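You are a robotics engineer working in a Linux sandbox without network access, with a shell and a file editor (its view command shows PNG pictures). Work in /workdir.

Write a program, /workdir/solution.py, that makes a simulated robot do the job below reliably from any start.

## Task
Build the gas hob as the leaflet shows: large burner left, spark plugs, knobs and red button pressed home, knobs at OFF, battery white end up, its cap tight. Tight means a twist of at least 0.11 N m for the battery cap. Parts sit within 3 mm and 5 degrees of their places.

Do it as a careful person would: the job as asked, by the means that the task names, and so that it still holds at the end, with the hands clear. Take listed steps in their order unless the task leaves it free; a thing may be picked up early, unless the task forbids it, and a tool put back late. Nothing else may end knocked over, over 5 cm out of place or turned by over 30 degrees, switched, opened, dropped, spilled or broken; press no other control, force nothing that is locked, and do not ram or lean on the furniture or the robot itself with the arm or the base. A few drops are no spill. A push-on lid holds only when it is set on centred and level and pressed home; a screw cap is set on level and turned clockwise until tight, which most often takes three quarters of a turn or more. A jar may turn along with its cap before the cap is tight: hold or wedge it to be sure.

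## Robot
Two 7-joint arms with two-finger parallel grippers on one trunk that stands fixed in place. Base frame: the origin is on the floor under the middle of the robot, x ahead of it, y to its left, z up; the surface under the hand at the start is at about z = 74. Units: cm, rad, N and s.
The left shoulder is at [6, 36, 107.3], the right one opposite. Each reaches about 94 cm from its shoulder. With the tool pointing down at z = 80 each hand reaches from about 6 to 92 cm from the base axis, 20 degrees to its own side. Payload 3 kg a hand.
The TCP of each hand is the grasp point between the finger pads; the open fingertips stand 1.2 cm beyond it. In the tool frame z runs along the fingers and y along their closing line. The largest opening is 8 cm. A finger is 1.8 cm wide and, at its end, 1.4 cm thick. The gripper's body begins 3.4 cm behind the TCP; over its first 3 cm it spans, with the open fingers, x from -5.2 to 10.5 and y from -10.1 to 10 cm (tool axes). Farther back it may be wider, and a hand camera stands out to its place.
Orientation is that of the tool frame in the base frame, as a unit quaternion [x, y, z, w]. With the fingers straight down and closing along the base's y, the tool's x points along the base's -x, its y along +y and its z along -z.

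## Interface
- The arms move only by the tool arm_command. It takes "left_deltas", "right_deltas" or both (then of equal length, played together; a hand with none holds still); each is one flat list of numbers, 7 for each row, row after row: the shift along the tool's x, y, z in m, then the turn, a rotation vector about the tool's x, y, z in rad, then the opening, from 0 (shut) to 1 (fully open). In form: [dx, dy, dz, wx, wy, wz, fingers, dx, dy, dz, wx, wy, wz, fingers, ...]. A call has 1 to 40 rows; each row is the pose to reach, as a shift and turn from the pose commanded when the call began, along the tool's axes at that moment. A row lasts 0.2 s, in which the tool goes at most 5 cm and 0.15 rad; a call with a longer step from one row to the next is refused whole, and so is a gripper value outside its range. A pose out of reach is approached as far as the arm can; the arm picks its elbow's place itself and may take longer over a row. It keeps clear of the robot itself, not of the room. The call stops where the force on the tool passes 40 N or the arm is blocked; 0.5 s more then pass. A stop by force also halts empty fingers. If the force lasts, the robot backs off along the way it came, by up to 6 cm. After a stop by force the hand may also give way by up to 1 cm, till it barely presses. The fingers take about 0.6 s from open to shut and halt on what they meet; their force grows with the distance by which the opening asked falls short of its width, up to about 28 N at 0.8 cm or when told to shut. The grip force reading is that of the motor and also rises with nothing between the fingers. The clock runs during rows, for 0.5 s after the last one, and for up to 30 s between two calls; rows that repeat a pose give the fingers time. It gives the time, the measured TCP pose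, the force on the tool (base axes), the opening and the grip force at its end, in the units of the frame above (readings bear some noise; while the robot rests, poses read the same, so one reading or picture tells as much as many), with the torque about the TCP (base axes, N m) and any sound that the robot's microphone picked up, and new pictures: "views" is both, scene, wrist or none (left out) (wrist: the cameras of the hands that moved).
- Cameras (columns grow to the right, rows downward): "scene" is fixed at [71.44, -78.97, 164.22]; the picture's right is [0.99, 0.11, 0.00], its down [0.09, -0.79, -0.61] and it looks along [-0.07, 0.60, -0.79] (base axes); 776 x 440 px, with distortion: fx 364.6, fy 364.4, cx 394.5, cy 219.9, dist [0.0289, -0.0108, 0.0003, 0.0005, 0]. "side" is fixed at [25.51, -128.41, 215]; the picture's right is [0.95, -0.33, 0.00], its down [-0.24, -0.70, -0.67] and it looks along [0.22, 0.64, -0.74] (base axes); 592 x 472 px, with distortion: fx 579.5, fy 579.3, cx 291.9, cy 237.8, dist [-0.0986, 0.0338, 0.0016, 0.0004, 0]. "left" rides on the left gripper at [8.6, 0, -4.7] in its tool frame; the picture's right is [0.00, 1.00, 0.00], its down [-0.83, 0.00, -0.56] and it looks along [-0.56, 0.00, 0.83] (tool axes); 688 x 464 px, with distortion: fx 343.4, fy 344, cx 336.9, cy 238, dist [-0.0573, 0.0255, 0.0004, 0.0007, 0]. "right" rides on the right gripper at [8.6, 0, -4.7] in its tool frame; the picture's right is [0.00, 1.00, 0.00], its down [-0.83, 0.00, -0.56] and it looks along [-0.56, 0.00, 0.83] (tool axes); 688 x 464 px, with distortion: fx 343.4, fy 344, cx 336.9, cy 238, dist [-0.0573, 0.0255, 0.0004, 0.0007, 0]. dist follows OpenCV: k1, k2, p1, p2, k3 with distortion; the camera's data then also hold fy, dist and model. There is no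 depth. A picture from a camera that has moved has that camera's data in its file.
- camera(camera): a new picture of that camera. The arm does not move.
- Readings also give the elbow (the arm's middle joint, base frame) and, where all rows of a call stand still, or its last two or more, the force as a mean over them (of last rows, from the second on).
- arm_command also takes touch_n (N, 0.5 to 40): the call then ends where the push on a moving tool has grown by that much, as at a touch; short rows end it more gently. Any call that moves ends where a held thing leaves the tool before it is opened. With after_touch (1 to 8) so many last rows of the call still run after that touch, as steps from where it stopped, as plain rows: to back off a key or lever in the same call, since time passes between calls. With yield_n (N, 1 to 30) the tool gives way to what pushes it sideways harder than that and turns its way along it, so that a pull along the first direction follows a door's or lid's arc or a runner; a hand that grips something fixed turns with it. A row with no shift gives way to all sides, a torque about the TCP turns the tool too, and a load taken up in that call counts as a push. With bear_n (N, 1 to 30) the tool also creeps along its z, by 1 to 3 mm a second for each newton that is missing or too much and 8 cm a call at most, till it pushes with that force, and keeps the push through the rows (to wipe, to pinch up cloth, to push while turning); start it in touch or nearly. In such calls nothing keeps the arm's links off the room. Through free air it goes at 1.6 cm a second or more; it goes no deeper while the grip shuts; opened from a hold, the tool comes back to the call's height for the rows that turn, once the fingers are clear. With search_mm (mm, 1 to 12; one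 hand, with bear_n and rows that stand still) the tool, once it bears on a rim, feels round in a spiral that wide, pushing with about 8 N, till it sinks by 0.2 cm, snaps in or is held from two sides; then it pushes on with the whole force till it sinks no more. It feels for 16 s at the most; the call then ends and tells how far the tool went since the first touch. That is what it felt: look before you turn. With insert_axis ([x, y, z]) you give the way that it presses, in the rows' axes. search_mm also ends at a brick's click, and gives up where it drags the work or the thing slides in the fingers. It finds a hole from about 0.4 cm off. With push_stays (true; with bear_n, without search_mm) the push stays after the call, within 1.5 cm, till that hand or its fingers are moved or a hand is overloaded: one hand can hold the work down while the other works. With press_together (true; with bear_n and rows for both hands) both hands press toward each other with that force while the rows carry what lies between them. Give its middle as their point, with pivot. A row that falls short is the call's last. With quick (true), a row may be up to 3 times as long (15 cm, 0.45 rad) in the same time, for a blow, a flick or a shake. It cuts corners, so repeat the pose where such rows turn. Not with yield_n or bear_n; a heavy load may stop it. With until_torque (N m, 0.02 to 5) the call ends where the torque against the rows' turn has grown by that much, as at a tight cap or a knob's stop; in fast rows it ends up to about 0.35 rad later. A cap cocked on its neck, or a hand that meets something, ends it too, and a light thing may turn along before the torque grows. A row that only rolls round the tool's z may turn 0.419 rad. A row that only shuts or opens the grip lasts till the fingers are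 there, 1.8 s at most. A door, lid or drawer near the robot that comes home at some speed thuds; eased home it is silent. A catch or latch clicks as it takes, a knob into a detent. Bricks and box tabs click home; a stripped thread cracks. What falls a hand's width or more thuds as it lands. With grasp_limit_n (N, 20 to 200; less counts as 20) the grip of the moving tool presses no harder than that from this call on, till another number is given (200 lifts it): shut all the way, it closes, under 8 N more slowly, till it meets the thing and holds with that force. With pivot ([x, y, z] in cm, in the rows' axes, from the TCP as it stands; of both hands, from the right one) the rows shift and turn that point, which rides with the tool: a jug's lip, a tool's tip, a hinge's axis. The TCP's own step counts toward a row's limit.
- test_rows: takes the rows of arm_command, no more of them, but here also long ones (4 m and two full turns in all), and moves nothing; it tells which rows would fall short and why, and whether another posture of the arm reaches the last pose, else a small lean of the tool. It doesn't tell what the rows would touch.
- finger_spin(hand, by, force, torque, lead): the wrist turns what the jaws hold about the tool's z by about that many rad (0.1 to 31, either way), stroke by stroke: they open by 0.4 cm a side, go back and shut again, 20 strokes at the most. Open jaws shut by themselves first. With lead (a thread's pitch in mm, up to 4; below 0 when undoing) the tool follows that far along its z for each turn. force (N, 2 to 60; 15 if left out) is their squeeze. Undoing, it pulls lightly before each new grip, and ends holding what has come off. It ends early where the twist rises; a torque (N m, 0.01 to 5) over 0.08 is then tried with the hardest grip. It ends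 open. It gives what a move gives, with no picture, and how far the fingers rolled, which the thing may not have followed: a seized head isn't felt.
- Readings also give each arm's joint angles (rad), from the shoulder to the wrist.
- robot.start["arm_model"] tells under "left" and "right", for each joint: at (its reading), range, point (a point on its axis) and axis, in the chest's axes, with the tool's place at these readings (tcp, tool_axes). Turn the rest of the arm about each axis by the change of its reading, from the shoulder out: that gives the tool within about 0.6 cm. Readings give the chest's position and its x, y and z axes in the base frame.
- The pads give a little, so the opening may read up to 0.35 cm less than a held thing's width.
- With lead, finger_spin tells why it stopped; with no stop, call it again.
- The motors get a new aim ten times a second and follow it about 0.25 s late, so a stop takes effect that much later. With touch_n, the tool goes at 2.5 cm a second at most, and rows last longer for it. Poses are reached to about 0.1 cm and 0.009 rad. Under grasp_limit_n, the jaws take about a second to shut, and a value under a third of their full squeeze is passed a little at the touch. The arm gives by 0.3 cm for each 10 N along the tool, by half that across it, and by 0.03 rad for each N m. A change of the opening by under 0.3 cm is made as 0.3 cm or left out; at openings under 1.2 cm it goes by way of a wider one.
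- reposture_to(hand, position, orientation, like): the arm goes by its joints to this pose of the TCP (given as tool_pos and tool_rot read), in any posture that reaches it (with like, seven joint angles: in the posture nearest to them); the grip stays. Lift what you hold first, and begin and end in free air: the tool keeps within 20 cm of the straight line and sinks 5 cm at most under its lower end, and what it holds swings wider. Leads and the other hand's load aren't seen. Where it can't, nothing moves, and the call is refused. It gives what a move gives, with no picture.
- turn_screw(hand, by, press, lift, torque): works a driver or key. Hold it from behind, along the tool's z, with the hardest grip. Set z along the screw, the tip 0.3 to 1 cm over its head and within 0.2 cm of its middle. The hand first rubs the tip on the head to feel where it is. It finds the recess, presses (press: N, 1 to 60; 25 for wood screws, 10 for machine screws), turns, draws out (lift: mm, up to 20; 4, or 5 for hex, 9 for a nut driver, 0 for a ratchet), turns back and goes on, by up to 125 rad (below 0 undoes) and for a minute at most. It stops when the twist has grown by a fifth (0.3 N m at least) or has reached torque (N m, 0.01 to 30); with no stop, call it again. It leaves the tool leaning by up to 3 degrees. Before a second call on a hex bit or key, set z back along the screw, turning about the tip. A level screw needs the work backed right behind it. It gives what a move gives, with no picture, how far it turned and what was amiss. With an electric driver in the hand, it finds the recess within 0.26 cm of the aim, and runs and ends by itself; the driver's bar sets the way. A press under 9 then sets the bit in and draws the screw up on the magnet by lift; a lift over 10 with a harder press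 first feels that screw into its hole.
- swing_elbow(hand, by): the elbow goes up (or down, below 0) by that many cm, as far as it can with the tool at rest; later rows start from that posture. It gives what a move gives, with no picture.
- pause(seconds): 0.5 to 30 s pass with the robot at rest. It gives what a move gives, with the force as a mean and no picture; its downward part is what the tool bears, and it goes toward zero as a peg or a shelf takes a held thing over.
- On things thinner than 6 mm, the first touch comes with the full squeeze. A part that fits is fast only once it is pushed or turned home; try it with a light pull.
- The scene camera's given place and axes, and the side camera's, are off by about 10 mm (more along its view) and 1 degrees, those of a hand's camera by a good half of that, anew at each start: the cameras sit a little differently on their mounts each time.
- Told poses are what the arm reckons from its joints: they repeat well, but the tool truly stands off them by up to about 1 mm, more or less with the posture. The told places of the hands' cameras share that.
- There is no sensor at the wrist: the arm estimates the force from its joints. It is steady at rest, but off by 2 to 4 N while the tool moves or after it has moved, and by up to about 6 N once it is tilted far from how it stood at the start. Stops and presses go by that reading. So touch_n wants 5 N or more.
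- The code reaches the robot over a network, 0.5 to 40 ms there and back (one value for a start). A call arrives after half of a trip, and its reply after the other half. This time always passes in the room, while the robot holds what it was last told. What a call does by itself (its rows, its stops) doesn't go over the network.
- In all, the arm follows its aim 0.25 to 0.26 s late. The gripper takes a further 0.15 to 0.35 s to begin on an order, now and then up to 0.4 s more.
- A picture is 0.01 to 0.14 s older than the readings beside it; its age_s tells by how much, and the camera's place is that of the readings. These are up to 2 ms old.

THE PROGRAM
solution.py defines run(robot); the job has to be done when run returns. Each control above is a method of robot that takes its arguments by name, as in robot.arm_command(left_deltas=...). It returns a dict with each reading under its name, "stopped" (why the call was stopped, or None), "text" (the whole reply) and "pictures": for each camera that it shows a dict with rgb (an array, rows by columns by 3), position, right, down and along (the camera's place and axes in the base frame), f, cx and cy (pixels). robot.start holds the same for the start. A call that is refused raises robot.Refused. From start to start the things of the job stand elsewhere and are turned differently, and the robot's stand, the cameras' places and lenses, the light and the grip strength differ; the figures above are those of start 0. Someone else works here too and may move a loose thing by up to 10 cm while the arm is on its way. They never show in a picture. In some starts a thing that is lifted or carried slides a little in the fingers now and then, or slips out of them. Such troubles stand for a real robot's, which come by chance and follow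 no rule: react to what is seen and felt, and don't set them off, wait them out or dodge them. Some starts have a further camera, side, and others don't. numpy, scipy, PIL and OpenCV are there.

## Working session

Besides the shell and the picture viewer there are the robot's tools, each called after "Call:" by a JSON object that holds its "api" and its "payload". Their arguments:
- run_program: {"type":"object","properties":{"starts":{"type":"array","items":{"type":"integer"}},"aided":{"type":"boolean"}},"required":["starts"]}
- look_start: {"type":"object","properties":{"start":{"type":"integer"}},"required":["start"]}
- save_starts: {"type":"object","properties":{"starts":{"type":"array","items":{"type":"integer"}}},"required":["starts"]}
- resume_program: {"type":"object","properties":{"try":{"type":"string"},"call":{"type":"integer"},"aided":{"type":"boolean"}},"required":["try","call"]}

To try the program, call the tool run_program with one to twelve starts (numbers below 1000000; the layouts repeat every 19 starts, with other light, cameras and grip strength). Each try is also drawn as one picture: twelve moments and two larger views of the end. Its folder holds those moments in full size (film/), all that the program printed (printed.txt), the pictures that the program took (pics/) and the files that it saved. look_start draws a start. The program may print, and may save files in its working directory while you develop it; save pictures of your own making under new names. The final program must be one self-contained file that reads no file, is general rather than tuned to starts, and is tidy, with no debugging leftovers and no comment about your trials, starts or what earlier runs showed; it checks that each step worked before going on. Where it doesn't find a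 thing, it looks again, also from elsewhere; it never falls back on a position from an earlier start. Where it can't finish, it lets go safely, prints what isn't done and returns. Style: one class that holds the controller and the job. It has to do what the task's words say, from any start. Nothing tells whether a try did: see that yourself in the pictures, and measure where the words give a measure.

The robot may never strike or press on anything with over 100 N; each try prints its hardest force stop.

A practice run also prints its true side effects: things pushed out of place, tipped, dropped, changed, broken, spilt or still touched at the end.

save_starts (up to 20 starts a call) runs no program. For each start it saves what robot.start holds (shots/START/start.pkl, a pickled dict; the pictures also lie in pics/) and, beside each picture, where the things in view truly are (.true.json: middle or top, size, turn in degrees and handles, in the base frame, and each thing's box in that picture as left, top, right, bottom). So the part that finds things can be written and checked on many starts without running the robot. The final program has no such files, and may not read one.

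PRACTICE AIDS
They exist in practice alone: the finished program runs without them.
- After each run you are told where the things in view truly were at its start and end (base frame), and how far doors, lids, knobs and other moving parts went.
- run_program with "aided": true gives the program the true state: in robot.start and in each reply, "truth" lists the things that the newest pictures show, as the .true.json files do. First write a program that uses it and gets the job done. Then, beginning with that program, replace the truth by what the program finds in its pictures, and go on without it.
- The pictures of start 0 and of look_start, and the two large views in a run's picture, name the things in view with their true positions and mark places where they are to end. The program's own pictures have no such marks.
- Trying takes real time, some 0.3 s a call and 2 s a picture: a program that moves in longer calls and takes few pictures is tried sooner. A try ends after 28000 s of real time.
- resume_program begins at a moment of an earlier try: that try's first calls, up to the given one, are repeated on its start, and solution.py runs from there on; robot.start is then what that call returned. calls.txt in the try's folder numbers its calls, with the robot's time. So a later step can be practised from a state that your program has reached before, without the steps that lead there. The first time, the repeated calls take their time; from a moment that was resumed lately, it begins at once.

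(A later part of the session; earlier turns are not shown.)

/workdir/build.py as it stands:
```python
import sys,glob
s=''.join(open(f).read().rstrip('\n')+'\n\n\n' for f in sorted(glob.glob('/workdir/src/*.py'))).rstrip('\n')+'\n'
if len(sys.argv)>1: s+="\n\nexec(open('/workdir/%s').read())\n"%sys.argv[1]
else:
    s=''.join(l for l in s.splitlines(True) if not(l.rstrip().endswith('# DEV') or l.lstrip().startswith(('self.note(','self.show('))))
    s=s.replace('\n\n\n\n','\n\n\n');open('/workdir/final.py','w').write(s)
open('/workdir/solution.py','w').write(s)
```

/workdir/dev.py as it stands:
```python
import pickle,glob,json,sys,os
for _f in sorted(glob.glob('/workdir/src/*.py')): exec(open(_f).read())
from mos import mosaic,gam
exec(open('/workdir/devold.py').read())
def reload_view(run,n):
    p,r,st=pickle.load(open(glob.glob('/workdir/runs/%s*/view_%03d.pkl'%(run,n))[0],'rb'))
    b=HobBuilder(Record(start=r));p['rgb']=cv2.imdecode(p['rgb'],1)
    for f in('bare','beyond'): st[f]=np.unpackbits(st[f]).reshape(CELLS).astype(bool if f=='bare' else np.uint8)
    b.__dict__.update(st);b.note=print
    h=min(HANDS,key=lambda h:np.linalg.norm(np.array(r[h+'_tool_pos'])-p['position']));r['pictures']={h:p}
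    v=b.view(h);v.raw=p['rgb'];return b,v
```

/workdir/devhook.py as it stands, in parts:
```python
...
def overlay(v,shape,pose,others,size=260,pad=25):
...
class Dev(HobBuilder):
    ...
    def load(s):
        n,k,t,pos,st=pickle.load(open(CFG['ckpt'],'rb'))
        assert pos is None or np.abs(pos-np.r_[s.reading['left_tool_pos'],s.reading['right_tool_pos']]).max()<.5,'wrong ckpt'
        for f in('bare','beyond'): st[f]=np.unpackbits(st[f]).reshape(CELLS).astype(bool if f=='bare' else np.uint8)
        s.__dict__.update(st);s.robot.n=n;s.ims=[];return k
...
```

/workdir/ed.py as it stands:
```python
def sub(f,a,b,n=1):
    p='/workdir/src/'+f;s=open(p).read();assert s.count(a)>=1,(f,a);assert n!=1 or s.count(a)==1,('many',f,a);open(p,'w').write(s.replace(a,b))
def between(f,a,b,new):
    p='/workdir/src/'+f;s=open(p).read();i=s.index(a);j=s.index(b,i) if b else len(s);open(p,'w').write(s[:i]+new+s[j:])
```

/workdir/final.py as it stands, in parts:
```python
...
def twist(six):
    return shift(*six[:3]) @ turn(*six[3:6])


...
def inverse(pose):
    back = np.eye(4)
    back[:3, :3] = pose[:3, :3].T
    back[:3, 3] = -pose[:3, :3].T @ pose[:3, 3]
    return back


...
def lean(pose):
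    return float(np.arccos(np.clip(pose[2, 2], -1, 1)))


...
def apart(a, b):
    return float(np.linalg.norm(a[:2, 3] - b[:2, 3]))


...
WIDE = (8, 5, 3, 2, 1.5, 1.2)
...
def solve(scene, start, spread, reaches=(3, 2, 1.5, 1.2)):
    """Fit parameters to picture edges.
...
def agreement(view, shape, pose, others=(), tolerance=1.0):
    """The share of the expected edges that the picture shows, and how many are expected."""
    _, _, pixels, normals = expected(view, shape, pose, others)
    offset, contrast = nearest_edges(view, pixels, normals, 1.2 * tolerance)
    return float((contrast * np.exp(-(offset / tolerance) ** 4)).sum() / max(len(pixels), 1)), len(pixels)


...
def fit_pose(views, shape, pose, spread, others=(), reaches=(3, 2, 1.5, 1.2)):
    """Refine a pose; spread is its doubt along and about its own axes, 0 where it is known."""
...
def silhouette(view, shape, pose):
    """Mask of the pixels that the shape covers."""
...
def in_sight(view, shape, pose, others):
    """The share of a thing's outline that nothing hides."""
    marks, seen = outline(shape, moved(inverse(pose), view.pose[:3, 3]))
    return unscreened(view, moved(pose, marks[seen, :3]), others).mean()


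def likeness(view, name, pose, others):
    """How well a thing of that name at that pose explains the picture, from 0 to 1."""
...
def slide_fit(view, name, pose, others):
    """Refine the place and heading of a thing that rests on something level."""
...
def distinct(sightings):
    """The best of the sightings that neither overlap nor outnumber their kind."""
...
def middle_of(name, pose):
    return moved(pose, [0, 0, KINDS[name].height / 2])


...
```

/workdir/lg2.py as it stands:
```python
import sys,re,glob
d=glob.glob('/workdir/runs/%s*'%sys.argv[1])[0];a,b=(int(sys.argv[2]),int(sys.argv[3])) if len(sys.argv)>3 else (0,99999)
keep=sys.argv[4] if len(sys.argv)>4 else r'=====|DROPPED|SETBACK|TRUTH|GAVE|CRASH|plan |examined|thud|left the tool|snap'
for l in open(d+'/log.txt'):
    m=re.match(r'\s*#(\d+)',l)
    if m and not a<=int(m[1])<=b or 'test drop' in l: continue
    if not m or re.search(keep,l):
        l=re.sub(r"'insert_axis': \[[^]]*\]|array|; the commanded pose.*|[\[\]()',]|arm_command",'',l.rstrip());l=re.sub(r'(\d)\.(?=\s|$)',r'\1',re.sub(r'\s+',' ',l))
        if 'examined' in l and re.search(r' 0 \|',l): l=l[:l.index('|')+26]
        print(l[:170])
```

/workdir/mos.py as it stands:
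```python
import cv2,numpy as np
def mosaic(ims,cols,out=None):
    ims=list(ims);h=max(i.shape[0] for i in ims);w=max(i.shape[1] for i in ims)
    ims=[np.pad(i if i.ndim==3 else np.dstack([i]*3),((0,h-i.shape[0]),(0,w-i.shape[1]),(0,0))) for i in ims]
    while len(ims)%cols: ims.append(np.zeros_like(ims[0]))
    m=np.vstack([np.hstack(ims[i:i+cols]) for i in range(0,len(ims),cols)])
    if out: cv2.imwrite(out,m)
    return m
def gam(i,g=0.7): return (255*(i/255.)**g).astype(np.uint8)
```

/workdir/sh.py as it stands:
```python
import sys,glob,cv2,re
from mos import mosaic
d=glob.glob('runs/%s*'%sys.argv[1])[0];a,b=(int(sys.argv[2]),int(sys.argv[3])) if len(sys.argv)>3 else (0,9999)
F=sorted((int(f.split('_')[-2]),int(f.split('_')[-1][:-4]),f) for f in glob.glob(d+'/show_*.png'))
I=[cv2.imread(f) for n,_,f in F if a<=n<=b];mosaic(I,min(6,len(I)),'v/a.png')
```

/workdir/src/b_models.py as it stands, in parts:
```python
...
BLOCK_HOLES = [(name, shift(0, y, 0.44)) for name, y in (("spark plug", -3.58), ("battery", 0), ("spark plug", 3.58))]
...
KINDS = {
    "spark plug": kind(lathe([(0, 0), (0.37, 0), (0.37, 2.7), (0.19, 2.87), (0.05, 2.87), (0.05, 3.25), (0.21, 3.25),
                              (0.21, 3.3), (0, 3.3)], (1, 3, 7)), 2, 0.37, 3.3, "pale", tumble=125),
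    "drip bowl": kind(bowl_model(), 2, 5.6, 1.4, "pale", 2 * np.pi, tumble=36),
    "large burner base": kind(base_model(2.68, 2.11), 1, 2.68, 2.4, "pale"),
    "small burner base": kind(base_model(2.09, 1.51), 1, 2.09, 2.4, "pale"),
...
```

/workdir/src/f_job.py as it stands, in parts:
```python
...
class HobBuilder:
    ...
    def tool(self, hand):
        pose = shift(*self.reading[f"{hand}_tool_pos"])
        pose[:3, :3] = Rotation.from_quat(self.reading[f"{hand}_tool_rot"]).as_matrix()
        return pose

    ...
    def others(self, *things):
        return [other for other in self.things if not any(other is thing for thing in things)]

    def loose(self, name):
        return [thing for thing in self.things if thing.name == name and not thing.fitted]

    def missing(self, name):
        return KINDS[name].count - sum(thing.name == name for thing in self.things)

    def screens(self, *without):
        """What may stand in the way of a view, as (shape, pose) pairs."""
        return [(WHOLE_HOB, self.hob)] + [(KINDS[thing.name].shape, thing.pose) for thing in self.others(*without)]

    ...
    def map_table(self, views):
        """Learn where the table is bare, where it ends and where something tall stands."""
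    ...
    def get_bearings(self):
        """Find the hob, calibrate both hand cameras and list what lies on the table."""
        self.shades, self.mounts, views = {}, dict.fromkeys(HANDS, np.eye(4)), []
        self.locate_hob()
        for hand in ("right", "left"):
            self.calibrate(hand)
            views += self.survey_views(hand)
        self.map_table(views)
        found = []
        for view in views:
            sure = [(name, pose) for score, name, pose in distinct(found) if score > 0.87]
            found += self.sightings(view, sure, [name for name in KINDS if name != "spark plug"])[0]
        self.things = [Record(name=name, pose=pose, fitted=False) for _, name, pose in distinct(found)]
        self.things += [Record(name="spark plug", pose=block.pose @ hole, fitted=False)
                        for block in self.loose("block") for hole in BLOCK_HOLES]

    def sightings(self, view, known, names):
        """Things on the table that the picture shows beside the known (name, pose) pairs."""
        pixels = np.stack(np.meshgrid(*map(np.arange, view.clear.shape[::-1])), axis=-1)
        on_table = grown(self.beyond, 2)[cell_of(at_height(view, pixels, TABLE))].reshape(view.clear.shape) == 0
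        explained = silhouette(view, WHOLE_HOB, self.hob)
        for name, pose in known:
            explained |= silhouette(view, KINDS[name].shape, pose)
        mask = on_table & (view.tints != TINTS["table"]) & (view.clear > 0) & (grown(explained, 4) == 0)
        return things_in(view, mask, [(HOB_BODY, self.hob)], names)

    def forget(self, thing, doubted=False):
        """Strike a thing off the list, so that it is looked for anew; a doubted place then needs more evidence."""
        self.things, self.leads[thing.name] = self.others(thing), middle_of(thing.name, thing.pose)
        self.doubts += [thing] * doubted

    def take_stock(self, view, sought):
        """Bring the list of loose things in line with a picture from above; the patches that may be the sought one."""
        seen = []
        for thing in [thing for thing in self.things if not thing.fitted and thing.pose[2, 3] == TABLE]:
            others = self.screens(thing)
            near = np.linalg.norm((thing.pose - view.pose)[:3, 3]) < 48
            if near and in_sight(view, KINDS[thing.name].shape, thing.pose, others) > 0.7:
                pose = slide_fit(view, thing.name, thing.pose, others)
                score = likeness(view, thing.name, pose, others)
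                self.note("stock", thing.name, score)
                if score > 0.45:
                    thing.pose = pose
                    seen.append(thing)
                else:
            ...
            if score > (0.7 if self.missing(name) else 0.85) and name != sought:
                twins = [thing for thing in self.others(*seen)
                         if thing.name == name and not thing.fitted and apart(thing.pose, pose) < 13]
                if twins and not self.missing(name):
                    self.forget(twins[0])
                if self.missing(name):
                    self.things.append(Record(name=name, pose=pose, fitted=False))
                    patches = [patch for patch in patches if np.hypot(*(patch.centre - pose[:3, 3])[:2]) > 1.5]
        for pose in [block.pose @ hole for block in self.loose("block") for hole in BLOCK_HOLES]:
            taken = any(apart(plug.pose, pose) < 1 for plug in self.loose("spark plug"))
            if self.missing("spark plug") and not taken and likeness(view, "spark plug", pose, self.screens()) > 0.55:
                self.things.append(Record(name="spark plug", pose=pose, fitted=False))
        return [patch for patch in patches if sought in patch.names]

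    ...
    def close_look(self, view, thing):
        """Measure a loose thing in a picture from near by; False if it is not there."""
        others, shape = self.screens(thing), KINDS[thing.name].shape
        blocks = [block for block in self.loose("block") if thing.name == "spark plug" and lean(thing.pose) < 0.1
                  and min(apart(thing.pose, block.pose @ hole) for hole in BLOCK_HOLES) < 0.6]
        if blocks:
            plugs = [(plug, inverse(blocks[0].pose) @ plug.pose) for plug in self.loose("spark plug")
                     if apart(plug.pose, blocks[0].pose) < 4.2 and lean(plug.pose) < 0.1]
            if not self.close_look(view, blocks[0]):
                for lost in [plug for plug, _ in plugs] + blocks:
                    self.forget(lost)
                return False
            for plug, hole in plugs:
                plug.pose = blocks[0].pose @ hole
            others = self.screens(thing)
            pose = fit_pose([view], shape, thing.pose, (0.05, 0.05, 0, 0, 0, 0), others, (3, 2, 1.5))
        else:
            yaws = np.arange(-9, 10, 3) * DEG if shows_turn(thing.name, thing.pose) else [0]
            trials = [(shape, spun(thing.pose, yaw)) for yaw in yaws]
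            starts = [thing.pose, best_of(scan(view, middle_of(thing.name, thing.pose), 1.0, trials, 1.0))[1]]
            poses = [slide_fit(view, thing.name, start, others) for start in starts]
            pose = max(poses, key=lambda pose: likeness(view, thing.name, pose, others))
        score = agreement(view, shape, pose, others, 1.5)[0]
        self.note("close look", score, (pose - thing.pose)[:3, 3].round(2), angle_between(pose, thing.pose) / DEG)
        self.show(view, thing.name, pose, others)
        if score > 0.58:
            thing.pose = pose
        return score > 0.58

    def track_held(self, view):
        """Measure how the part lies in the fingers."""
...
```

```bash
cd /workdir && python3 - <<'E'
import sys; sys.path.insert(0,'/workdir')
from ed import *
sub('f_job.py','''        self.things += [Record(name="spark plug", pose=block.pose @ hole, fitted=False)
                        for block in self.loose("block") for hole in BLOCK_HOLES]
''','''        self.things += [Record(name=name, pose=pose, fitted=False) for name, pose in self.block_places()
                        if name == "spark plug"]
        self.check_block(views)

    def block_places(self):
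        """Each (name, pose) at which the block may hold a part."""
        return [(name, block.pose @ hole) for block in self.loose("block") for name, hole in BLOCK_HOLES]

    def in_block(self):
        """The loose parts that stand in the block's holes."""
        return [thing for name, pose in self.block_places() for thing in self.loose(name)
                if lean(thing.pose) < 0.1 and np.linalg.norm((thing.pose - pose)[:3, 3]) < 0.6]

    def check_block(self, views):
        """List the missing parts that the pictures show in the block's holes."""
        for name, pose in self.block_places():
            if self.missing(name) and not any(apart(thing.pose, pose) < 1 for thing in self.loose(name)):
                if max(likeness(view, name, pose, self.screens()) for view in views) > 0.5:
                    self.things.append(Record(name=name, pose=pose, fitted=False))
''')
between('f_job.py','''        for pose in [block.pose @ hole for block in self.loose("block") for hole in BLOCK_HOLES]:''','''        return [patch for patch in patches if sought in patch.names]''','''        self.check_block([view])
''')
E
sed -n '/def take_stock/,/def credit/p' src/f_job.py | tail -14; cat ed.py
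```

```text
        for score, name, pose in distinct(found):
            self.note("sighted", name, score, pose[:3, 3].round(1))
            if score > (0.7 if self.missing(name) else 0.85) and name != sought:
                twins = [thing for thing in self.others(*seen)
                         if thing.name == name and not thing.fitted and apart(thing.pose, pose) < 13]
                if twins and not self.missing(name):
                    self.forget(twins[0])
                if self.missing(name):
                    self.things.append(Record(name=name, pose=pose, fitted=False))
                    patches = [patch for patch in patches if np.hypot(*(patch.centre - pose[:3, 3])[:2]) > 1.5]
        self.check_block([view])
        return [patch for patch in patches if sought in patch.names]

    def credit(self, views, name, pose, heights):
def sub(f,a,b,n=1):
    p='/workdir/src/'+f;s=open(p).read();assert s.count(a)>=1,(f,a);assert n!=1 or s.count(a)==1,('many',f,a);open(p,'w').write(s.replace(a,b))
def between(f,a,b,new):
    p='/workdir/src/'+f;s=open(p).read();i=s.index(a);j=s.index(b,i) if b else len(s);open(p,'w').write(s[:i]+new+s[j:])
```

```bash
cd /workdir && python3 - <<'E'
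import sys; sys.path.insert(0,'/workdir')
from ed import *
between('f_job.py','''        blocks = [block for block in self.loose("block") if thing.name == "spark plug" and lean(thing.pose) < 0.1''','''            others = self.screens(thing)
            pose = fit_pose([view], shape, thing.pose, (0.05''','''        if any(thing is other for other in self.in_block()):
            block = self.loose("block")[0]
            holes = [(other, inverse(block.pose) @ other.pose) for other in self.in_block()]
            if not self.close_look(view, block):
                self.forget(block)
                return False
            for other, hole in holes:
                other.pose = block.pose @ hole
''')
sub('f_job.py','''        self.things, self.leads[thing.name] = self.others(thing), middle_of(thing.name, thing.pose)
''','''        for lost in [thing] + self.in_block() * (thing.name == "block"):
            self.things, self.leads[lost.name] = self.others(lost), middle_of(lost.name, lost.pose)
''')
E
cat > t_blk.py <<'E'
from dev import *
run=sys.argv[1];ns=[int(a) for a in sys.argv[2:]]
b,_=reload_view(run,ns[-1]);views=[reload_view(run,n)[1] for n in ns]
b.map_table(views);found=[]
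for view in views:
    sure = [(name, pose) for score, name, pose in distinct(found) if score > 0.87]
    new=b.sightings(view, sure, [name for name in KINDS if name != "spark plug"])[0];found+=new
    print([(round(s,2),n,p[:2,3].round(1).tolist()) for s,n,p in new if n in('block','battery')])
b.things = [Record(name=name, pose=pose, fitted=False) for _, name, pose in distinct(found)]
for name,pose in b.block_places(): print(name,[round(likeness(v,name,pose,b.screens()),2) for v in views])
E
python3 t_blk.py 034_start37 10 11 12 20 21 22; ls runs/034_start36/view_0[0-2]*
```

```text
[(np.float64(0.88), 'block', [40.8, -16.2])]
[]
[]
[]
[]
[]
spark plug [np.float64(0.74), np.float64(0.0), 0.0, np.float64(0.48), 0.0, 0.0]
battery [np.float64(0.44), np.float64(0.69), 0.0, np.float64(0.22), 0.0, 0.0]
spark plug [np.float64(0.84), np.float64(0.68), 0.0, np.float64(0.59), 0.0, 0.0]
runs/034_start36/view_002.pkl
runs/034_start36/view_003.pkl
runs/034_start36/view_004.pkl
runs/034_start36/view_005.pkl
runs/034_start36/view_006.pkl
runs/034_start36/view_007.pkl
runs/034_start36/view_008.pkl
runs/034_start36/view_009.pkl
runs/034_start36/view_010.pkl
runs/034_start36/view_011.pkl
runs/034_start36/view_013.pkl
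runs/034_start36/view_014.pkl
runs/034_start36/view_015.pkl
runs/034_start36/view_016.pkl
runs/034_start36/view_017.pkl
runs/034_start36/view_018.pkl
runs/034_start36/view_019.pkl
runs/034_start36/view_020.pkl
runs/034_start36/view_021.pkl
runs/034_start36/view_022.pkl
runs/034_start36/view_028.pkl
```

```bash
cd /workdir && cat >> t_blk.py <<'E'
exec('def overlay'+open('devhook.py').read().split('class Dev')[0].split('def overlay')[1])
I=[]
pose=b.block_places()[1][1]
for v in views:
    if in_sight(v,KINDS['battery'].shape,pose,[])>.3:
        I.append(overlay(v,KINDS['battery'].shape,pose,b.screens(),300,25))
        t=v.tints[silhouette(v,KINDS['battery'].shape,pose)>0]
        print(agreement(v,KINDS['battery'].shape,pose,b.screens()),np.bincount(t,minlength=6))
        p2=slide_fit(v,'battery',pose,b.screens());print('  slid',(p2-pose)[:3,3].round(2),likeness(v,'battery',p2,b.screens()))
mosaic(I,len(I),'v/a.png')
E
python3 t_blk.py 034_start37 10 11 12 20 21 22
```

```text
[(np.float64(0.88), 'block', [40.8, -16.2])]
[]
[]
[]
[]
[]
spark plug [np.float64(0.74), np.float64(0.0), 0.0, np.float64(0.48), 0.0, 0.0]
battery [np.float64(0.44), np.float64(0.69), 0.0, np.float64(0.22), 0.0, 0.0]
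spark plug [np.float64(0.84), np.float64(0.68), 0.0, np.float64(0.59), 0.0, 0.0]
(0.7980992546446382, 85) [ 23 130 158  50   0   0]
  slid [0.02 0.03 0.  ] 0.44101682387265184
(0.6912184773117057, 74) [  4 294  18  83   0 315]
  slid [ 0.08 -0.03  0.  ] 0.8945765000264002
(0.399896119506502, 130) [ 81 274 163  48   0   0]
  slid [0.04 0.14 0.  ] 0.3685121515205511
```

View /workdir/v/a.png

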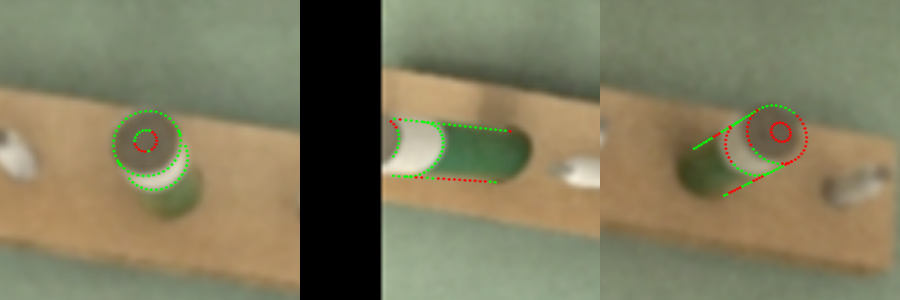

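```bash
cd /workdir && python3 - <<'E'
import sys; sys.path.insert(0,'/workdir')
from ed import *
sub('f_job.py','''        self.things += [Record(name=name, pose=pose, fitted=False) for name, pose in self.block_places()
                        if name == "spark plug"]
        self.check_block(views)
''','''        for name, pose in self.block_places():
            score = max(agreement(view, KINDS[name].shape, pose, self.screens(), 1.5)[0] for view in views)
            if self.missing(name) and score > 0.5:
                self.things.append(Record(name=name, pose=pose, fitted=False))
''')
between('f_job.py','''    def check_block(self, views):''','''    def sightings(self''','')
sub('f_job.py','''        self.check_block([view])
''','''        for name, pose in self.block_places():
            taken = any(apart(thing.pose, pose) < 1 for thing in self.loose(name))
            if self.missing(name) and not taken and likeness(view, name, pose, self.screens()) > 0.55:
                self.things.append(Record(name=name, pose=pose, fitted=False))
''')
E
cat > t_blk2.py <<'E'
from dev import *
for run in sys.argv[1:]:
    ns=sorted(int(f[-7:-4]) for f in glob.glob('runs/%s/view_0[0-2]?.pkl'%run))
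    ck=sorted(glob.glob('runs/%s/ckpt_0*.pkl'%run))[0];n0=int(ck[-7:-4]);st=pickle.load(open(ck,'rb'))[-1]
    ns=[n for n in ns if n<=n0];ns=ns[7:10]+ns[-3:]
    b,_=reload_view(run,ns[-1]);views=[reload_view(run,n)[1] for n in ns];b.things=st['things']
    print(run,[(name,round(max(agreement(v,KINDS[name].shape,pose,b.screens(),1.5)[0] for v in views),2)) for name,pose in b.block_places()])
E
python3 t_blk2.py 034_start37 034_start36 027_start27 027_start28 028_start29 028_start30 024_start24 024_start25 024_start26
```

```text
034_start37 [('spark plug', 0.89), ('battery', 0.88), ('spark plug', 0.96)]
034_start36 [('spark plug', 0.9), ('battery', 0.36), ('spark plug', 0.96)]
027_start27 [('spark plug', 0.92), ('battery', 0.33), ('spark plug', 0.91)]
027_start28 [('spark plug', 0.89), ('battery', 0.46), ('spark plug', 0.84)]
028_start29 [('spark plug', 0.94), ('battery', 0.41), ('spark plug', 0.96)]
028_start30 [('spark plug', 0.96), ('battery', 0.3), ('spark plug', 0.86)]
024_start24 [('spark plug', 0.97), ('battery', 0.27), ('spark plug', 0.89)]
024_start25 [('spark plug', 0.92), ('battery', 0.36), ('spark plug', 0.95)]
024_start26 [('spark plug', 0.93), ('battery', 0.55), ('spark plug', 0.87)]
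```

```bash
cd /workdir && python3 - <<'E'
import sys; sys.path.insert(0,'/workdir')
from ed import *
sub('f_job.py','if self.missing(name) and score > 0.5:','if self.missing(name) and score > 0.65:')
E
python3 build.py devhook.py && python3 lint.py; echo '{"attempts":4}' > cfg.json
```

```text
unused globals {'run', '_'}
Setback dups set() undefined set() unused set()
HobBuilder dups set() undefined set() unused {'__init__', 'build'}
long [1497, 1526, 1622, 1789, 1823, 1871, 1874, 1917, 1920]
```

Call:
{"api": "run_program", "payload": {"starts": [56,38,39,40]}}

```text
start 56: the program ran to its end; ended at 1033 s after 420 calls; force stops 0; side effects: none; picture: runs/036_start56/film.png
truly, at the start (base frame, cm): gas hob middle [61.2, -10.9, 78.2], turned -94.0 degrees; drip bowl middle [48.9, 21.8, 74.7], turned -99.0 degrees; large burner base middle [76.5, -55.0, 75.2], turned 67.0 degrees; large flame ring middle [59.0, 39.6, 74.5], turned 109.0 degrees; large burner cap middle [55.4, -51.3, 74.6], turned 108.0 degrees; pan support middle [75.3, 21.0, 76.7], turned -86.0 degrees; knob bezel middle [37.5, 18.6, 74.4], turned -80.0 degrees; drip bowl middle [43.8, -36.9, 74.7], turned -2.0 degrees; small burner base middle [61.9, 15.9, 75.2], turned -151.0 degrees; small flame ring middle [43.2, -62.6, 74.5], turned -87.0 degrees; small burner cap middle [48.8, 35.1, 74.6], turned 56.0 degrees; pan support middle [68.5, -40.4, 76.7], turned -91.0 degrees; knob bezel middle [40.5, -4.7, 74.4], turned 2.0 degrees; igniter battery middle [40.9, -16.0, 76.9], turned -100.0 degrees; spark plug middle [41.5, -12.5, 76.1], turned -100.0 degrees; hob knob middle [39.5, 6.2, 75.2], turned -27.0 degrees
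truly, at the end (base frame, cm): gas hob middle [61.2, -10.9, 78.2], turned -94.0 degrees; drip bowl middle [63.4, -2.3, 80.9], turned -95.0 degrees; large burner base middle [63.3, -2.2, 81.6], turned 108.0 degrees; large flame ring middle [63.2, -2.2, 82.9], turned 73.0 degrees; large burner cap middle [63.3, -2.2, 83.5], turned 147.0 degrees; pan support middle [63.3, -2.2, 82.9], turned -94.0 degrees; knob bezel middle [51.8, -19.1, 80.6], turned -130.0 degrees; drip bowl middle [62.2, -19.8, 80.9], turned -94.0 degrees; small burner base middle [62.2, -19.8, 81.6], turned -110.0 degrees; small flame ring middle [62.2, -19.7, 82.9], turned -47.0 degrees; small burner cap middle [62.2, -19.6, 83.5], turned 6.0 degrees; pan support middle [62.1, -19.8, 82.9], turned -94.0 degrees; knob bezel middle [53.1, -1.5, 80.6], turned 28.0 degrees; igniter battery middle [52.4, -10.3, 78.9], turned -140.0 degrees; spark plug middle [65.8, -20.1, 81.9], turned -124.0 degrees; hob knob middle [53.0, -1.5, 82.3], turned -94.0 degrees
Setback: the large burner cap does not sit right
Setback: the red button does not sit right

start 38: the program ran to its end; ended at 865 s after 387 calls; force stops 0; side effects: none; picture: runs/036_start38/film.png
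truly, at the start (base frame, cm): gas hob middle [79.0, -4.2, 78.2], turned -87.0 degrees; drip bowl middle [53.1, 20.8, 74.7], turned -58.0 degrees; large burner base middle [83.6, -50.7, 75.2], turned -83.0 degrees; large flame ring middle [86.7, 47.3, 74.5], turned -146.0 degrees; large burner cap middle [70.7, -36.1, 74.6], turned 159.0 degrees; pan support middle [75.6, 23.8, 76.7], turned 1.0 degrees; knob bezel middle [59.7, 34.2, 74.4], turned 85.0 degrees; drip bowl middle [57.4, -35.5, 74.7], turned 111.0 degrees; small burner base middle [65.2, 46.7, 75.2], turned 95.0 degrees; small flame ring middle [61.6, -57.3, 74.5], turned 30.0 degrees; small burner cap middle [78.4, 38.2, 74.6], turned -104.0 degrees; pan support middle [84.3, -36.8, 76.7], turned -79.0 degrees; knob bezel middle [58.6, -21.5, 74.4], turned -116.0 degrees; igniter battery middle [48.4, -1.7, 76.5], turned -154.0 degrees; spark plug middle [54.0, -3.3, 76.1], turned -74.0 degrees; hob knob middle [52.6, 6.8, 75.2], turned -98.0 degrees
truly, at the end (base frame, cm): gas hob middle [79.0, -4.2, 78.2], turned -87.0 degrees; drip bowl middle [80.1, 4.6, 80.9], turned -87.0 degrees; large burner base middle [80.1, 4.7, 81.6], turned -65.0 degrees; large flame ring middle [80.2, 4.6, 82.9], turned 173.0 degrees; large burner cap middle [80.2, 4.6, 83.5], turned -168.0 degrees; pan support middle [80.1, 4.7, 82.9], turned 3.0 degrees; knob bezel middle [70.7, -13.6, 80.6], turned 73.0 degrees; drip bowl middle [81.1, -13.0, 80.9], turned -87.0 degrees; small burner base middle [81.1, -12.9, 81.6], turned 110.0 degrees; small flame ring middle [81.1, -12.9, 82.9], turned 62.0 degrees; small burner cap middle [81.0, -12.9, 83.5], turned -132.0 degrees; pan support middle [81.1, -13.0, 82.9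], turned -87.0 degrees; knob bezel middle [69.7, 4.1, 80.6], turned -113.0 degrees; igniter battery middle [70.1, -4.7, 78.9], turned 165.0 degrees; spark plug middle [83.8, 4.9, 81.9], turned -57.0 degrees; hob knob middle [69.7, 4.1, 82.3], turned -87.0 degrees

start 39: the program ran to its end; ended at 866 s after 364 calls; force stops 0; side effects: none; picture: runs/036_start39/film.png
truly, at the start (base frame, cm): gas hob middle [68.8, -1.0, 78.2], turned -95.0 degrees; drip bowl middle [55.5, 28.9, 74.7], turned -91.0 degrees; large burner base middle [85.9, -52.9, 75.2], turned -134.0 degrees; large flame ring middle [76.1, 45.2, 74.5], turned 129.0 degrees; large burner cap middle [57.7, -49.1, 74.6], turned 70.0 degrees; pan support middle [78.5, 29.0, 76.7], turned 169.0 degrees; knob bezel middle [48.1, 39.6, 74.4], turned 13.0 degrees; drip bowl middle [60.0, -28.8, 74.7], turned 97.0 degrees; small burner base middle [62.3, 50.3, 75.2], turned -37.0 degrees; small flame ring middle [67.4, -44.3, 74.5], turned 15.0 degrees; small burner cap middle [62.6, 42.9, 74.6], turned -4.0 degrees; pan support middle [83.0, -35.7, 76.7], turned 152.0 degrees; knob bezel middle [48.0, -22.0, 74.4], turned 12.0 degrees; igniter battery middle [44.7, 7.3, 76.5], turned 122.0 degrees; spark plug middle [49.4, 3.1, 76.1], turned -89.0 degrees; hob knob middle [48.7, 18.3, 75.2], turned 30.0 degrees
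truly, at the end (base frame, cm): gas hob middle [68.8, -1.0, 78.2], turned -94.0 degrees; drip bowl middle [71.1, 7.6, 80.9], turned -95.0 degrees; large burner base middle [71.1, 7.7, 81.6], turned -80.0 degrees; large flame ring middle [71.1, 7.6, 82.9], turned 124.0 degrees; large burner cap middle [71.1, 7.7, 83.5], turned 125.0 degrees; pan support middle [71.1, 7.6, 82.9], turned 175.0 degrees; knob bezel middle [60.7, 8.5, 80.6], turned -15.0 degrees; drip bowl middle [69.8, -9.9, 80.9], turned -95.0 degrees; small burner base middle [69.8, -9.9, 81.6], turned -117.0 degrees; small flame ring middle [69.7, -9.9, 82.9], turned 55.0 degrees; small burner cap middle [69.7, -10.0, 83.5], turned -38.0 degrees; pan support middle [69.7, -9.9, 82.9], turned 175.0 degrees; knob bezel middle [59.3, -9.1, 80.6], turned 7.0 degrees; igniter battery middle [60.0, -0.3, 78.9], turned 148.0 degrees; spark plug middle [74.8, 7.3, 81.9], turned -64.0 degrees; hob knob middle [60.7, 8.4, 82.3], turned -95.0 degrees
Setback: the knob slipped out of the fingers

start 40: the program ran to its end; ended at 787 s after 354 calls; force stops 0; side effects: none; picture: runs/036_start40/film.png
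truly, at the start (base frame, cm): gas hob middle [64.1, 4.2, 78.2], turned -84.0 degrees; drip bowl middle [49.7, 30.9, 74.7], turned 3.0 degrees; large burner base middle [61.0, -39.0, 75.2], turned 172.0 degrees; large flame ring middle [74.1, 45.8, 74.5], turned -144.0 degrees; large burner cap middle [49.7, -45.3, 74.6], turned 151.0 degrees; pan support middle [65.5, 32.6, 76.7], turned -93.0 degrees; knob bezel middle [46.6, -11.1, 74.4], turned 98.0 degrees; drip bowl middle [42.9, -26.5, 74.7], turned -127.0 degrees; small burner base middle [80.3, 32.5, 75.2], turned 147.0 degrees; small flame ring middle [79.1, -36.5, 74.5], turned -132.0 degrees; small burner cap middle [61.6, 60.9, 74.6], turned -157.0 degrees; pan support middle [65.8, -24.1, 76.7], turned -92.0 degrees; knob bezel middle [40.6, -8.3, 74.4], turned 179.0 degrees; igniter battery middle [40.1, 16.7, 76.5], turned -61.0 degrees; spark plug middle [46.7, 8.3, 76.1], turned -90.0 degrees; hob knob middle [41.1, 8.2, 75.2], turned 113.0 degrees
truly, at the end (base frame, cm): gas hob middle [64.1, 4.2, 78.2], turned -84.0 degrees; drip bowl middle [64.8, 13.1, 80.9], turned -83.0 degrees; large burner base middle [64.8, 13.1, 81.6], turned -152.0 degrees; large flame ring middle [64.7, 13.1, 82.9], turned 178.0 degrees; large burner cap middle [64.8, 13.1, 83.5], turned -157.0 degrees; pan support middle [64.7, 13.1, 82.9], turned -84.0 degrees; knob bezel middle [56.4, -5.6, 80.6], turned 74.0 degrees; drip bowl middle [66.8, -4.3, 80.9], turned -83.0 degrees; small burner base middle [66.8, -4.4, 81.6], turned 139.0 degrees; small flame ring middle [66.8, -4.4, 82.9], turned -104.0 degrees; small burner cap middle [66.7, -4.4, 83.5], turned 134.0 degrees; pan support middle [66.7, -4.3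, 82.9], turned -83.0 degrees; knob bezel middle [54.3, 11.9, 80.6], turned 173.0 degrees; igniter battery middle [55.3, 3.3, 78.9], turned -25.0 degrees; spark plug middle [68.4, 13.5, 81.9], turned -83.0 degrees; hob knob middle [56.4, -5.5, 82.3], turned -84.0 degrees
Setback: the small flame ring was missed
```

```bash
cd /workdir; for s in 56 38 39 40; do echo == $s; grep -n "SETBACK\|GAVE\|examined\|missing" runs/036_start$s/log.txt | cut -c1-200; grep -c snap runs/036_start$s/log.txt; done; python3 lg2.py 036_start56 100 200 "check|SETBACK|held|lowered|borne|examined|plan|=====" | cut -c1-170 | tail -32
```

```text
== 56
2:#22 missing []
111:#152 SETBACK the large burner cap does not sit right
113:#157 examined large burner cap [63.5 -2.2 82.8] 7 34.54 ('|0.93', 35, array([63.1, -2.2, 83.5]), 0, 57, 10, 158) ('|0.69', 4, array([63.4, -2.2, 81.1]), 171, 21, 10, 97)
267:#374 SETBACK the red button does not sit right
271:#381 examined red button [ 52.5 -10.3  81.8] 7 5.43 ('|0.89', 5, array([52. , -9.7, 82.9]), 26, 32, 69, 98) ('|0.63', -12, array([ 52.4, -10.7,  81.8]), 61, 5, 13, 59)
272:#383 examined red button [52.  -9.7 83.3] 1.5 -8.07 ('|0.69', -8, array([52. , -9.8, 82.7]), 155, 17, 30, 153) ('|0.63', -22, array([52. , -9.8, 82.7]), 87, 7, 63, 86)
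277:#394 examined red button [ 55.  -22.5  81.8] 8 -49.28 ('|0.28', -49, array([ 51.7, -17.6,  81.1]), 55, -1, 27, 45) ('|0.27', -65, array([ 51.9, -17.7,  81.7]), 35, -4, 58, 53)
278:#396 examined red button [ 55.9 -10.5  81. ] 8 -3.21 ('|0.81', -3, array([52. , -9.7, 82.8]), 25, 28, 101, 98) ('|0.63', -17, array([52. , -9.8, 82.6]), 155, 13, 43, 136)
279:#398 examined red button [52.  -9.7 83.3] 1.5 1.95 ('|0.90', 2, array([52. , -9.7, 82.9]), 26, 31, 84, 103) ('|0.69', -9, array([52. , -9.8, 82.7]), 155, 17, 32, 153)
4
== 38
1:#21 missing []
193:#275 examined knob [ 60.4 -19.7  74.8] 2.06 62.63 ('|0.83', 63, array([ 60.1, -19.8,  75.2]), 1, 108, 110, 266) ('|0.32', -230, array([ 60.4, -20.1,  76.5]), 63, -1, 200, 238)
5
== 39
1:#21 missing []
178:#232 SETBACK the knob slipped out of the fingers
184:#237 examined knob [ 48.6 -14.3  74.8] 2.13 69.6 ('|0.85', 70, array([ 48.6, -14.7,  75.1]), 1, 119, 136, 261) ('|0.44', -163, array([ 48.2, -14.5,  75.8]), 108, 5, 523, 214)
194:#252 examined knob [ 56.4 -28.1  74.8] 2.08 83.87 ('|0.81', 84, array([ 56.2, -27.9,  75.2]), 1, 131, 111, 284) ('|0.37', -167, array([ 56.2, -28.2,  75.5]), 87, 21, 373, 219)
5
== 40
1:#21 missing []
87:#124 SETBACK the small flame ring was missed
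91:#129 examined small flame ring [ 72.  -40.2  74.8] 2.3 102.19 ('|0.86', 102, array([ 72. , -40.1,  74.5]), 0, 133, 0, 287) ('|0.11', -292, array([ 70.4, -40.3,  76.4]), 93, -25, 332, 185)
5
#111 plan large flame ring left 0.32 59 40 75 0 0 0 63 -2 84 -34 0 0
#117 held 0.0 0.77 0.04 0.09 -0 -0.2 -0.2 0.1
#120 lowered 0.01 0.02 0.06 0.2 -2.0 5.0
#124 check 0.9 -0.01 0.02 0.07 0.1 -0.4 -0 
#124 ===== 7 small flame ring wall 353
#124 plan small flame ring right 0.27 43 -63 75 -30 0 0 62 -20 84 11 0 0
#133 held 0.0 0.73 0.05 0.01 0.01 -0 0 0
#135 lowered 0.07 0.01 0.06 -1.4 1.2 4.3
#139 check 0.89 0.02 -0 0.05 -0.1 -0.1 0 
#139 ===== 8 large burner cap wall 383
#139 plan large burner cap right 0.31 55 -51 75 -15 0 0 63 -2 84 26 0 0
#145 held 0.0 0.79 0.02 0.04 0.01 0.3 -0 0.2
#147 lowered 0 0.04 0.31 -2.1 1.7 10.0
#148 borne -0 0.04 0.32 -0.7 2.2 6.6
 #149 {bear_n: 8 search_mm: 3} the right tool went since the first touch: -0.44 0.07 -0.28 | stopped in row 5 right hand: it sank and bears again or is held from two side
#151 check 0.91 -0.2 0.18 -0.03 -0.2 -0.7 0 
#152 check 0.92 -0.22 0.19 0.01 -0.2 -0.3 -0 
#152 SETBACK the large burner cap does not sit right
#157 examined large burner cap 63.5 -2.2 82.8 7 34.54 |0.93 35 63.1 -2.2 83.5 0 57 10 158 |0.69 4 63.4 -2.2 81.1 171 21 10 97
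#157 plan large burner cap right 0.35 63 -2 84 28 0 0 63 -2 84 26 0 0
#165 held 0.0 0.76 -0.07 0.02 -0.01 0.2 -0.4 -0 
#169 lowered 0.02 0.06 0.01 0.3 -0.1 3.7
#171 check 0.94 -0.02 0.05 -0.01 0.1 -0.3 0 
#171 ===== 9 small burner cap wall 522
#171 plan small burner cap left 1.13 49 35 75 0 10 0 62 -20 84 -49 10 0
#182 held 0.0 0.7 -0.02 0.02 0.01 0.3 -0.7 -0.7
#184 lowered 0.03 0.05 0.01 2.3 -1.6 3.6
#186 check 0.92 -0.09 0.13 0.01 -0 -0.3 -0 
#186 ===== 10 pan support wall 552
#186 plan pan support left 0.45 73 21 80 5 0 0 61 -2 86 -4 0 0
#195 held 0.0 0.81 0 0.04 -0.06 0 0 -0.2
#199 lowered 0.05 0.06 0.05 0.2 -3.0 3.6
```

```bash
cd /workdir && python3 lg2.py 036_start56 335 430 "." | cut -c1-200 | tail -48; ls runs/036_start56/ | grep -E "show_(3[6-9]|4)" | tr '\n' ' '
```

```text
#360 held 0.0 0.61 -0.49 0.03 0.6 0.1 11.5 -1.4
#360 hob 0.77 0.08 -0.01 0 -0.12
#361 held 0.0 0.71 -0 0.01 -0.05 -0 -2 -0.8
#361 hob 0.75 0.08 -0.03 0 -0.03
#363 lowered 0.01 -0.04 0.04 1.8 -2.8 4.5
#364 bear 12 -0.01 0 -0.01 0.6 -2.2 13.4
#365 bear 20 -0.09 0.07 -0.24 -0.4 0.1 18.1
#366 bear 26 -0.06 0.05 -0.29 -2.8 2.7 25.4
#367 bear 30 -0.04 0 -0.55 -5.0 2.2 29.8
#367 pressed -0.01 -0.06 -0.51 -5.0 2.2 29.8
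#369 pulled 5.7 0.0
#372 opened 0.05 -0.08 -0.5 2.1 -3.0 -0.8
#373 hob 0.77 0.07 -0.02 0 -0.09
#373 check 0.52 -0.12 0.05 -0.11 0.1 -0.4 0 
#374 hob 0.77 0.07 -0.02 0 -0.09
#374 check 0.36 -0.11 -0.03 -0.11 0 -0.4 0 
#374 SETBACK the red button does not sit right
#376 follow 0.77 -0.01 0.01 0.03 0.03
#378 elbow left 11.76 -12.9 36.01 133.89
#379 stock block 0.62
#381 examined red button 52.5 -10.3 81.8 7 5.43 |0.89 5 52 -9.7 82.9 26 32 69 98 |0.63 -12 52.4 -10.7 81.8 61 5 13 59
#383 examined red button 52 -9.7 83.3 1.5 -8.07 |0.69 -8 52 -9.8 82.7 155 17 30 153 |0.63 -22 52 -9.8 82.7 87 7 63 86
#384 stock block 0.82
#387 stock block 0.87
#387 stock block 0.95
#391 stock block 0.93
#394 examined red button 55 -22.5 81.8 8 -49.28 |0.28 -49 51.7 -17.6 81.1 55 -1 27 45 |0.27 -65 51.9 -17.7 81.7 35 -4 58 53
#396 examined red button 55.9 -10.5 81 8 -3.21 |0.81 -3 52 -9.7 82.8 25 28 101 98 |0.63 -17 52 -9.8 82.6 155 13 43 136
#398 examined red button 52 -9.7 83.3 1.5 1.95 |0.90 2 52 -9.7 82.9 26 31 84 103 |0.69 -9 52 -9.8 82.7 155 17 32 153
#398 TRUTH 
#398 TRUTH 
#398 plan red button left 1.37 52 -9 84 -53 16 0 53 -10 84 -49 -10 0
#400 close look 0.9 0.15 0 0 0.1
#404 gripped 2.01 -0.01 0.03 -0.02 2.9 -1.6 1.2
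#406 held 0.0 0.49 -0.58 0.04 0.31 -0 5.4 -1.6
#406 hob 0.79 0.02 0.03 -0 -0.09
#407 held 0.0 0.65 0.03 0.04 0.01 -0.2 0.7 -0.9
#407 hob 0.77 0.04 0.04 0 -0.09
#409 lowered -0.01 0.01 0.07 0.3 -1.1 4.9
#410 bear 12 0.01 -0.01 0 -1.7 1.2 11.6
#411 bear 20 -0.06 0.02 -0.19 -2.2 0.7 19.1
#412 bear 26 -0.09 -0.05 -0.27 -3.5 1.3 25.7
#413 bear 30 -0.08 -0.05 -0.28 -5.5 1.5 31.2
#413 pressed -0.07 -0.05 -0.21 -5.5 1.5 31.2
#415 pulled 5.4 0.0
#418 opened -0.05 0.02 -0.2 1.3 -1.8 2.4
#419 hob 0.8 0.04 0.02 -0 -0.08
#419 check 0.78 -0.19 -0.02 -0.1 0.2 -0.4 0 
show_360_65.png show_361_66.png show_373_67.png show_374_68.png show_398_69.png show_398_70.png show_400_71.png show_406_72.png show_407_73.png show_419_74.png 
```

```bash
cd /workdir && grep -n "#35[2-9]\|#36[0-9]" runs/036_start56/log.txt | cut -c1-220 | head -14; python3 sh.py 036_start56 355 420
```

```text
245:#352 hob 0.84 [-0.08  0.04 -0.  ] -0.03
246:#352 check 0.92 [-0.05  0.02 -0.02] [ 0.1 -0.5 -0. ]
247:#352 ===== 18 red button wall 941
248:#352 plan red button left 0.36 [42. 37. 75.  0.  0.  0.] [ 53. -10.  83. -49.   0.   0.]
249:#354 close look 0.99 [0.03 0.01 0.  ] 0.0
250:#358 gripped 2.01 [ 0.04 -0.01  0.04] [0.2, -3.4, 3.7]
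251:#360 held 0.0 0.61 [-0.49  0.03  0.6 ] [ 0.1 11.5 -1.4]
252:#360 hob 0.77 [ 0.08 -0.01  0.  ] -0.12
253:#361 held 0.0 0.71 [-0.    0.01 -0.05] [-0.  -2.  -0.8]
254:#361 hob 0.75 [ 0.08 -0.03  0.  ] -0.03
255:#363 lowered [ 0.01 -0.04  0.04] [1.8, -2.8, 4.5]
256:#364 bear 12 [-0.01  0.   -0.01] [0.6, -2.2, 13.4]
257:#365 bear 20 [-0.09  0.07 -0.24] [-0.4, 0.1, 18.1]
258:#366 bear 26 [-0.06  0.05 -0.29] [-2.8, 2.7, 25.4]
```

View /workdir/v/a.png

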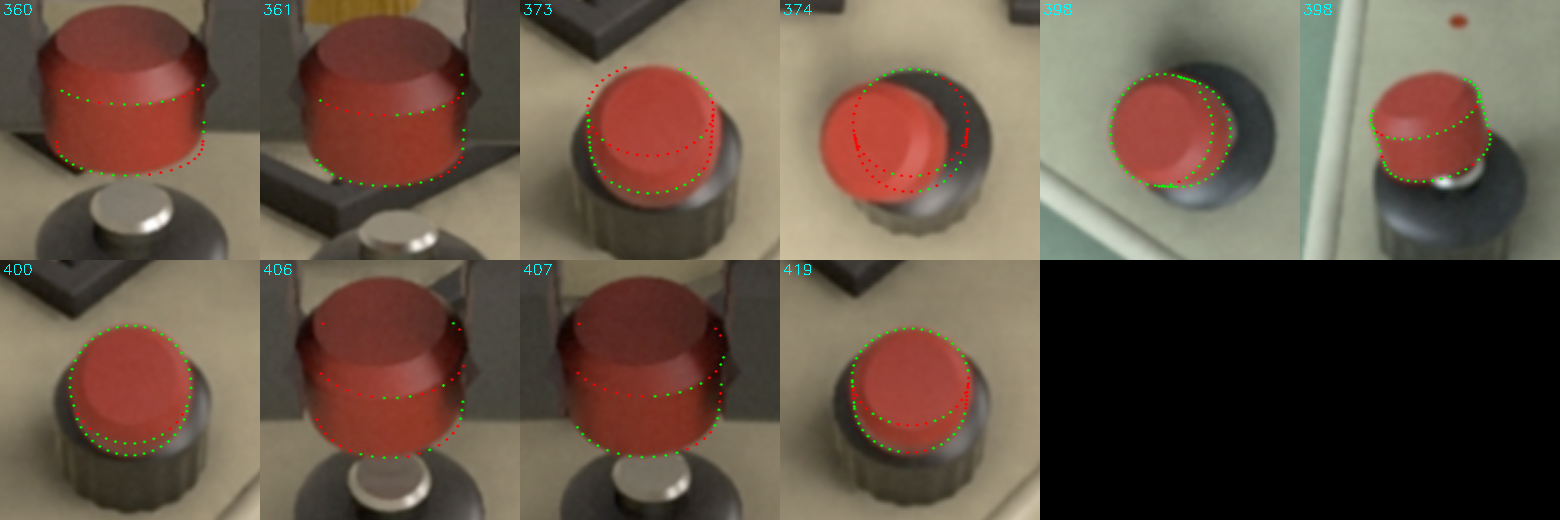

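```bash
cd /workdir && cat > t_held.py <<'E'
from dev import *
exec('def overlay'+open('devhook.py').read().split('class Dev')[0].split('def overlay')[1])
I=[]
for a in sys.argv[1:]:
    run,n=a.split(':');b,v=reload_view(run,int(n));h=b.held;shape=KINDS[h.name].shape
    p0=h.pose.copy();b.show=lambda *a:None
    I.append(overlay(v,shape,v.tool@p0,(),330,45))
    print(a,'nominal',np.round(agreement(v,shape,v.tool@p0,tolerance=1.5),2),p0[:3,3].round(2),v.opening)
    x=solve(lambda x: [(v, v.pose, shape, v.tool @ twist(x) @ p0, ())],np.zeros(6),(0.1, 0.03, 0.03, 0.01, 0.05, 0.03), WIDE)
    print('  first',x.round(2),np.round(agreement(v,shape,v.tool@twist(x)@p0,tolerance=1.5),2))
    I.append(overlay(v,shape,v.tool@twist(x)@p0,(),330,45))
    try: b.track_held(v)
    except Setback as e: print(e)
mosaic(I,min(4,len(I)),'v/a.png')
E
grep -h -A4 "plan red button" runs/036_start{38,39,40}/log.txt runs/034_start3*/log.txt | grep held; python3 t_held.py 036_start56:360 036_start56:406 $(for s in 38 39; do echo 036_start$s:$(grep -A5 "plan red button" runs/036_start$s/log.txt | grep held | head -1 | cut -d' ' -f1 | tr -d '#'); done)
```

```text
#378 held 0.0 0.67 [ 0.    0.01 -0.  ] [0.  0.2 0. ]
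#355 held 0.0 0.94 [-0.04 -0.05 -0.  ] [ 0.1  0.6 -0.1]
#346 held 0.0 0.79 [0. 0. 0.] [-0.   0.1 -0. ]
#1161 held 0.0 0.9 [ 0.07 -0.    0.01] [-0.  -0.7 -0. ]
036_start56:360 nominal [ 0.43 31.  ] [0.04 0.   1.39] 2.01
  first [-0.03  0.01 -0.    0.   -0.01  0.  ] [ 0.51 32.  ]
held 0.0 0.6123708215623436 [-0.49  0.03  0.6 ] [ 0.1 11.5 -1.4]
036_start56:406 nominal [ 0.19 35.  ] [-0.17  0.    1.48] 2.01
  first [-0.07 -0.01 -0.01  0.    0.01 -0.  ] [ 0.38 36.  ]
held 0.0 0.4856122150883198 [-0.58  0.04  0.31] [-0.   5.4 -1.6]
036_start38:378 nominal [ 0.61 28.  ] [0.05 0.   1.34] 1.92
  first [-0.01  0.01 -0.    0.    0.    0.  ] [ 0.67 28.  ]
held 0.0 0.6701884827897716 [ 0.    0.01 -0.  ] [0.  0.2 0. ]
036_start39:355 nominal [ 0.49 31.  ] [0.03 0.   1.38] 2.0
  first [-0.05 -0.04 -0.    0.    0.01 -0.  ] [ 0.94 32.  ]
held 0.0 0.9432436201314455 [-0.04 -0.05 -0.  ] [ 0.1  0.6 -0.1]
```

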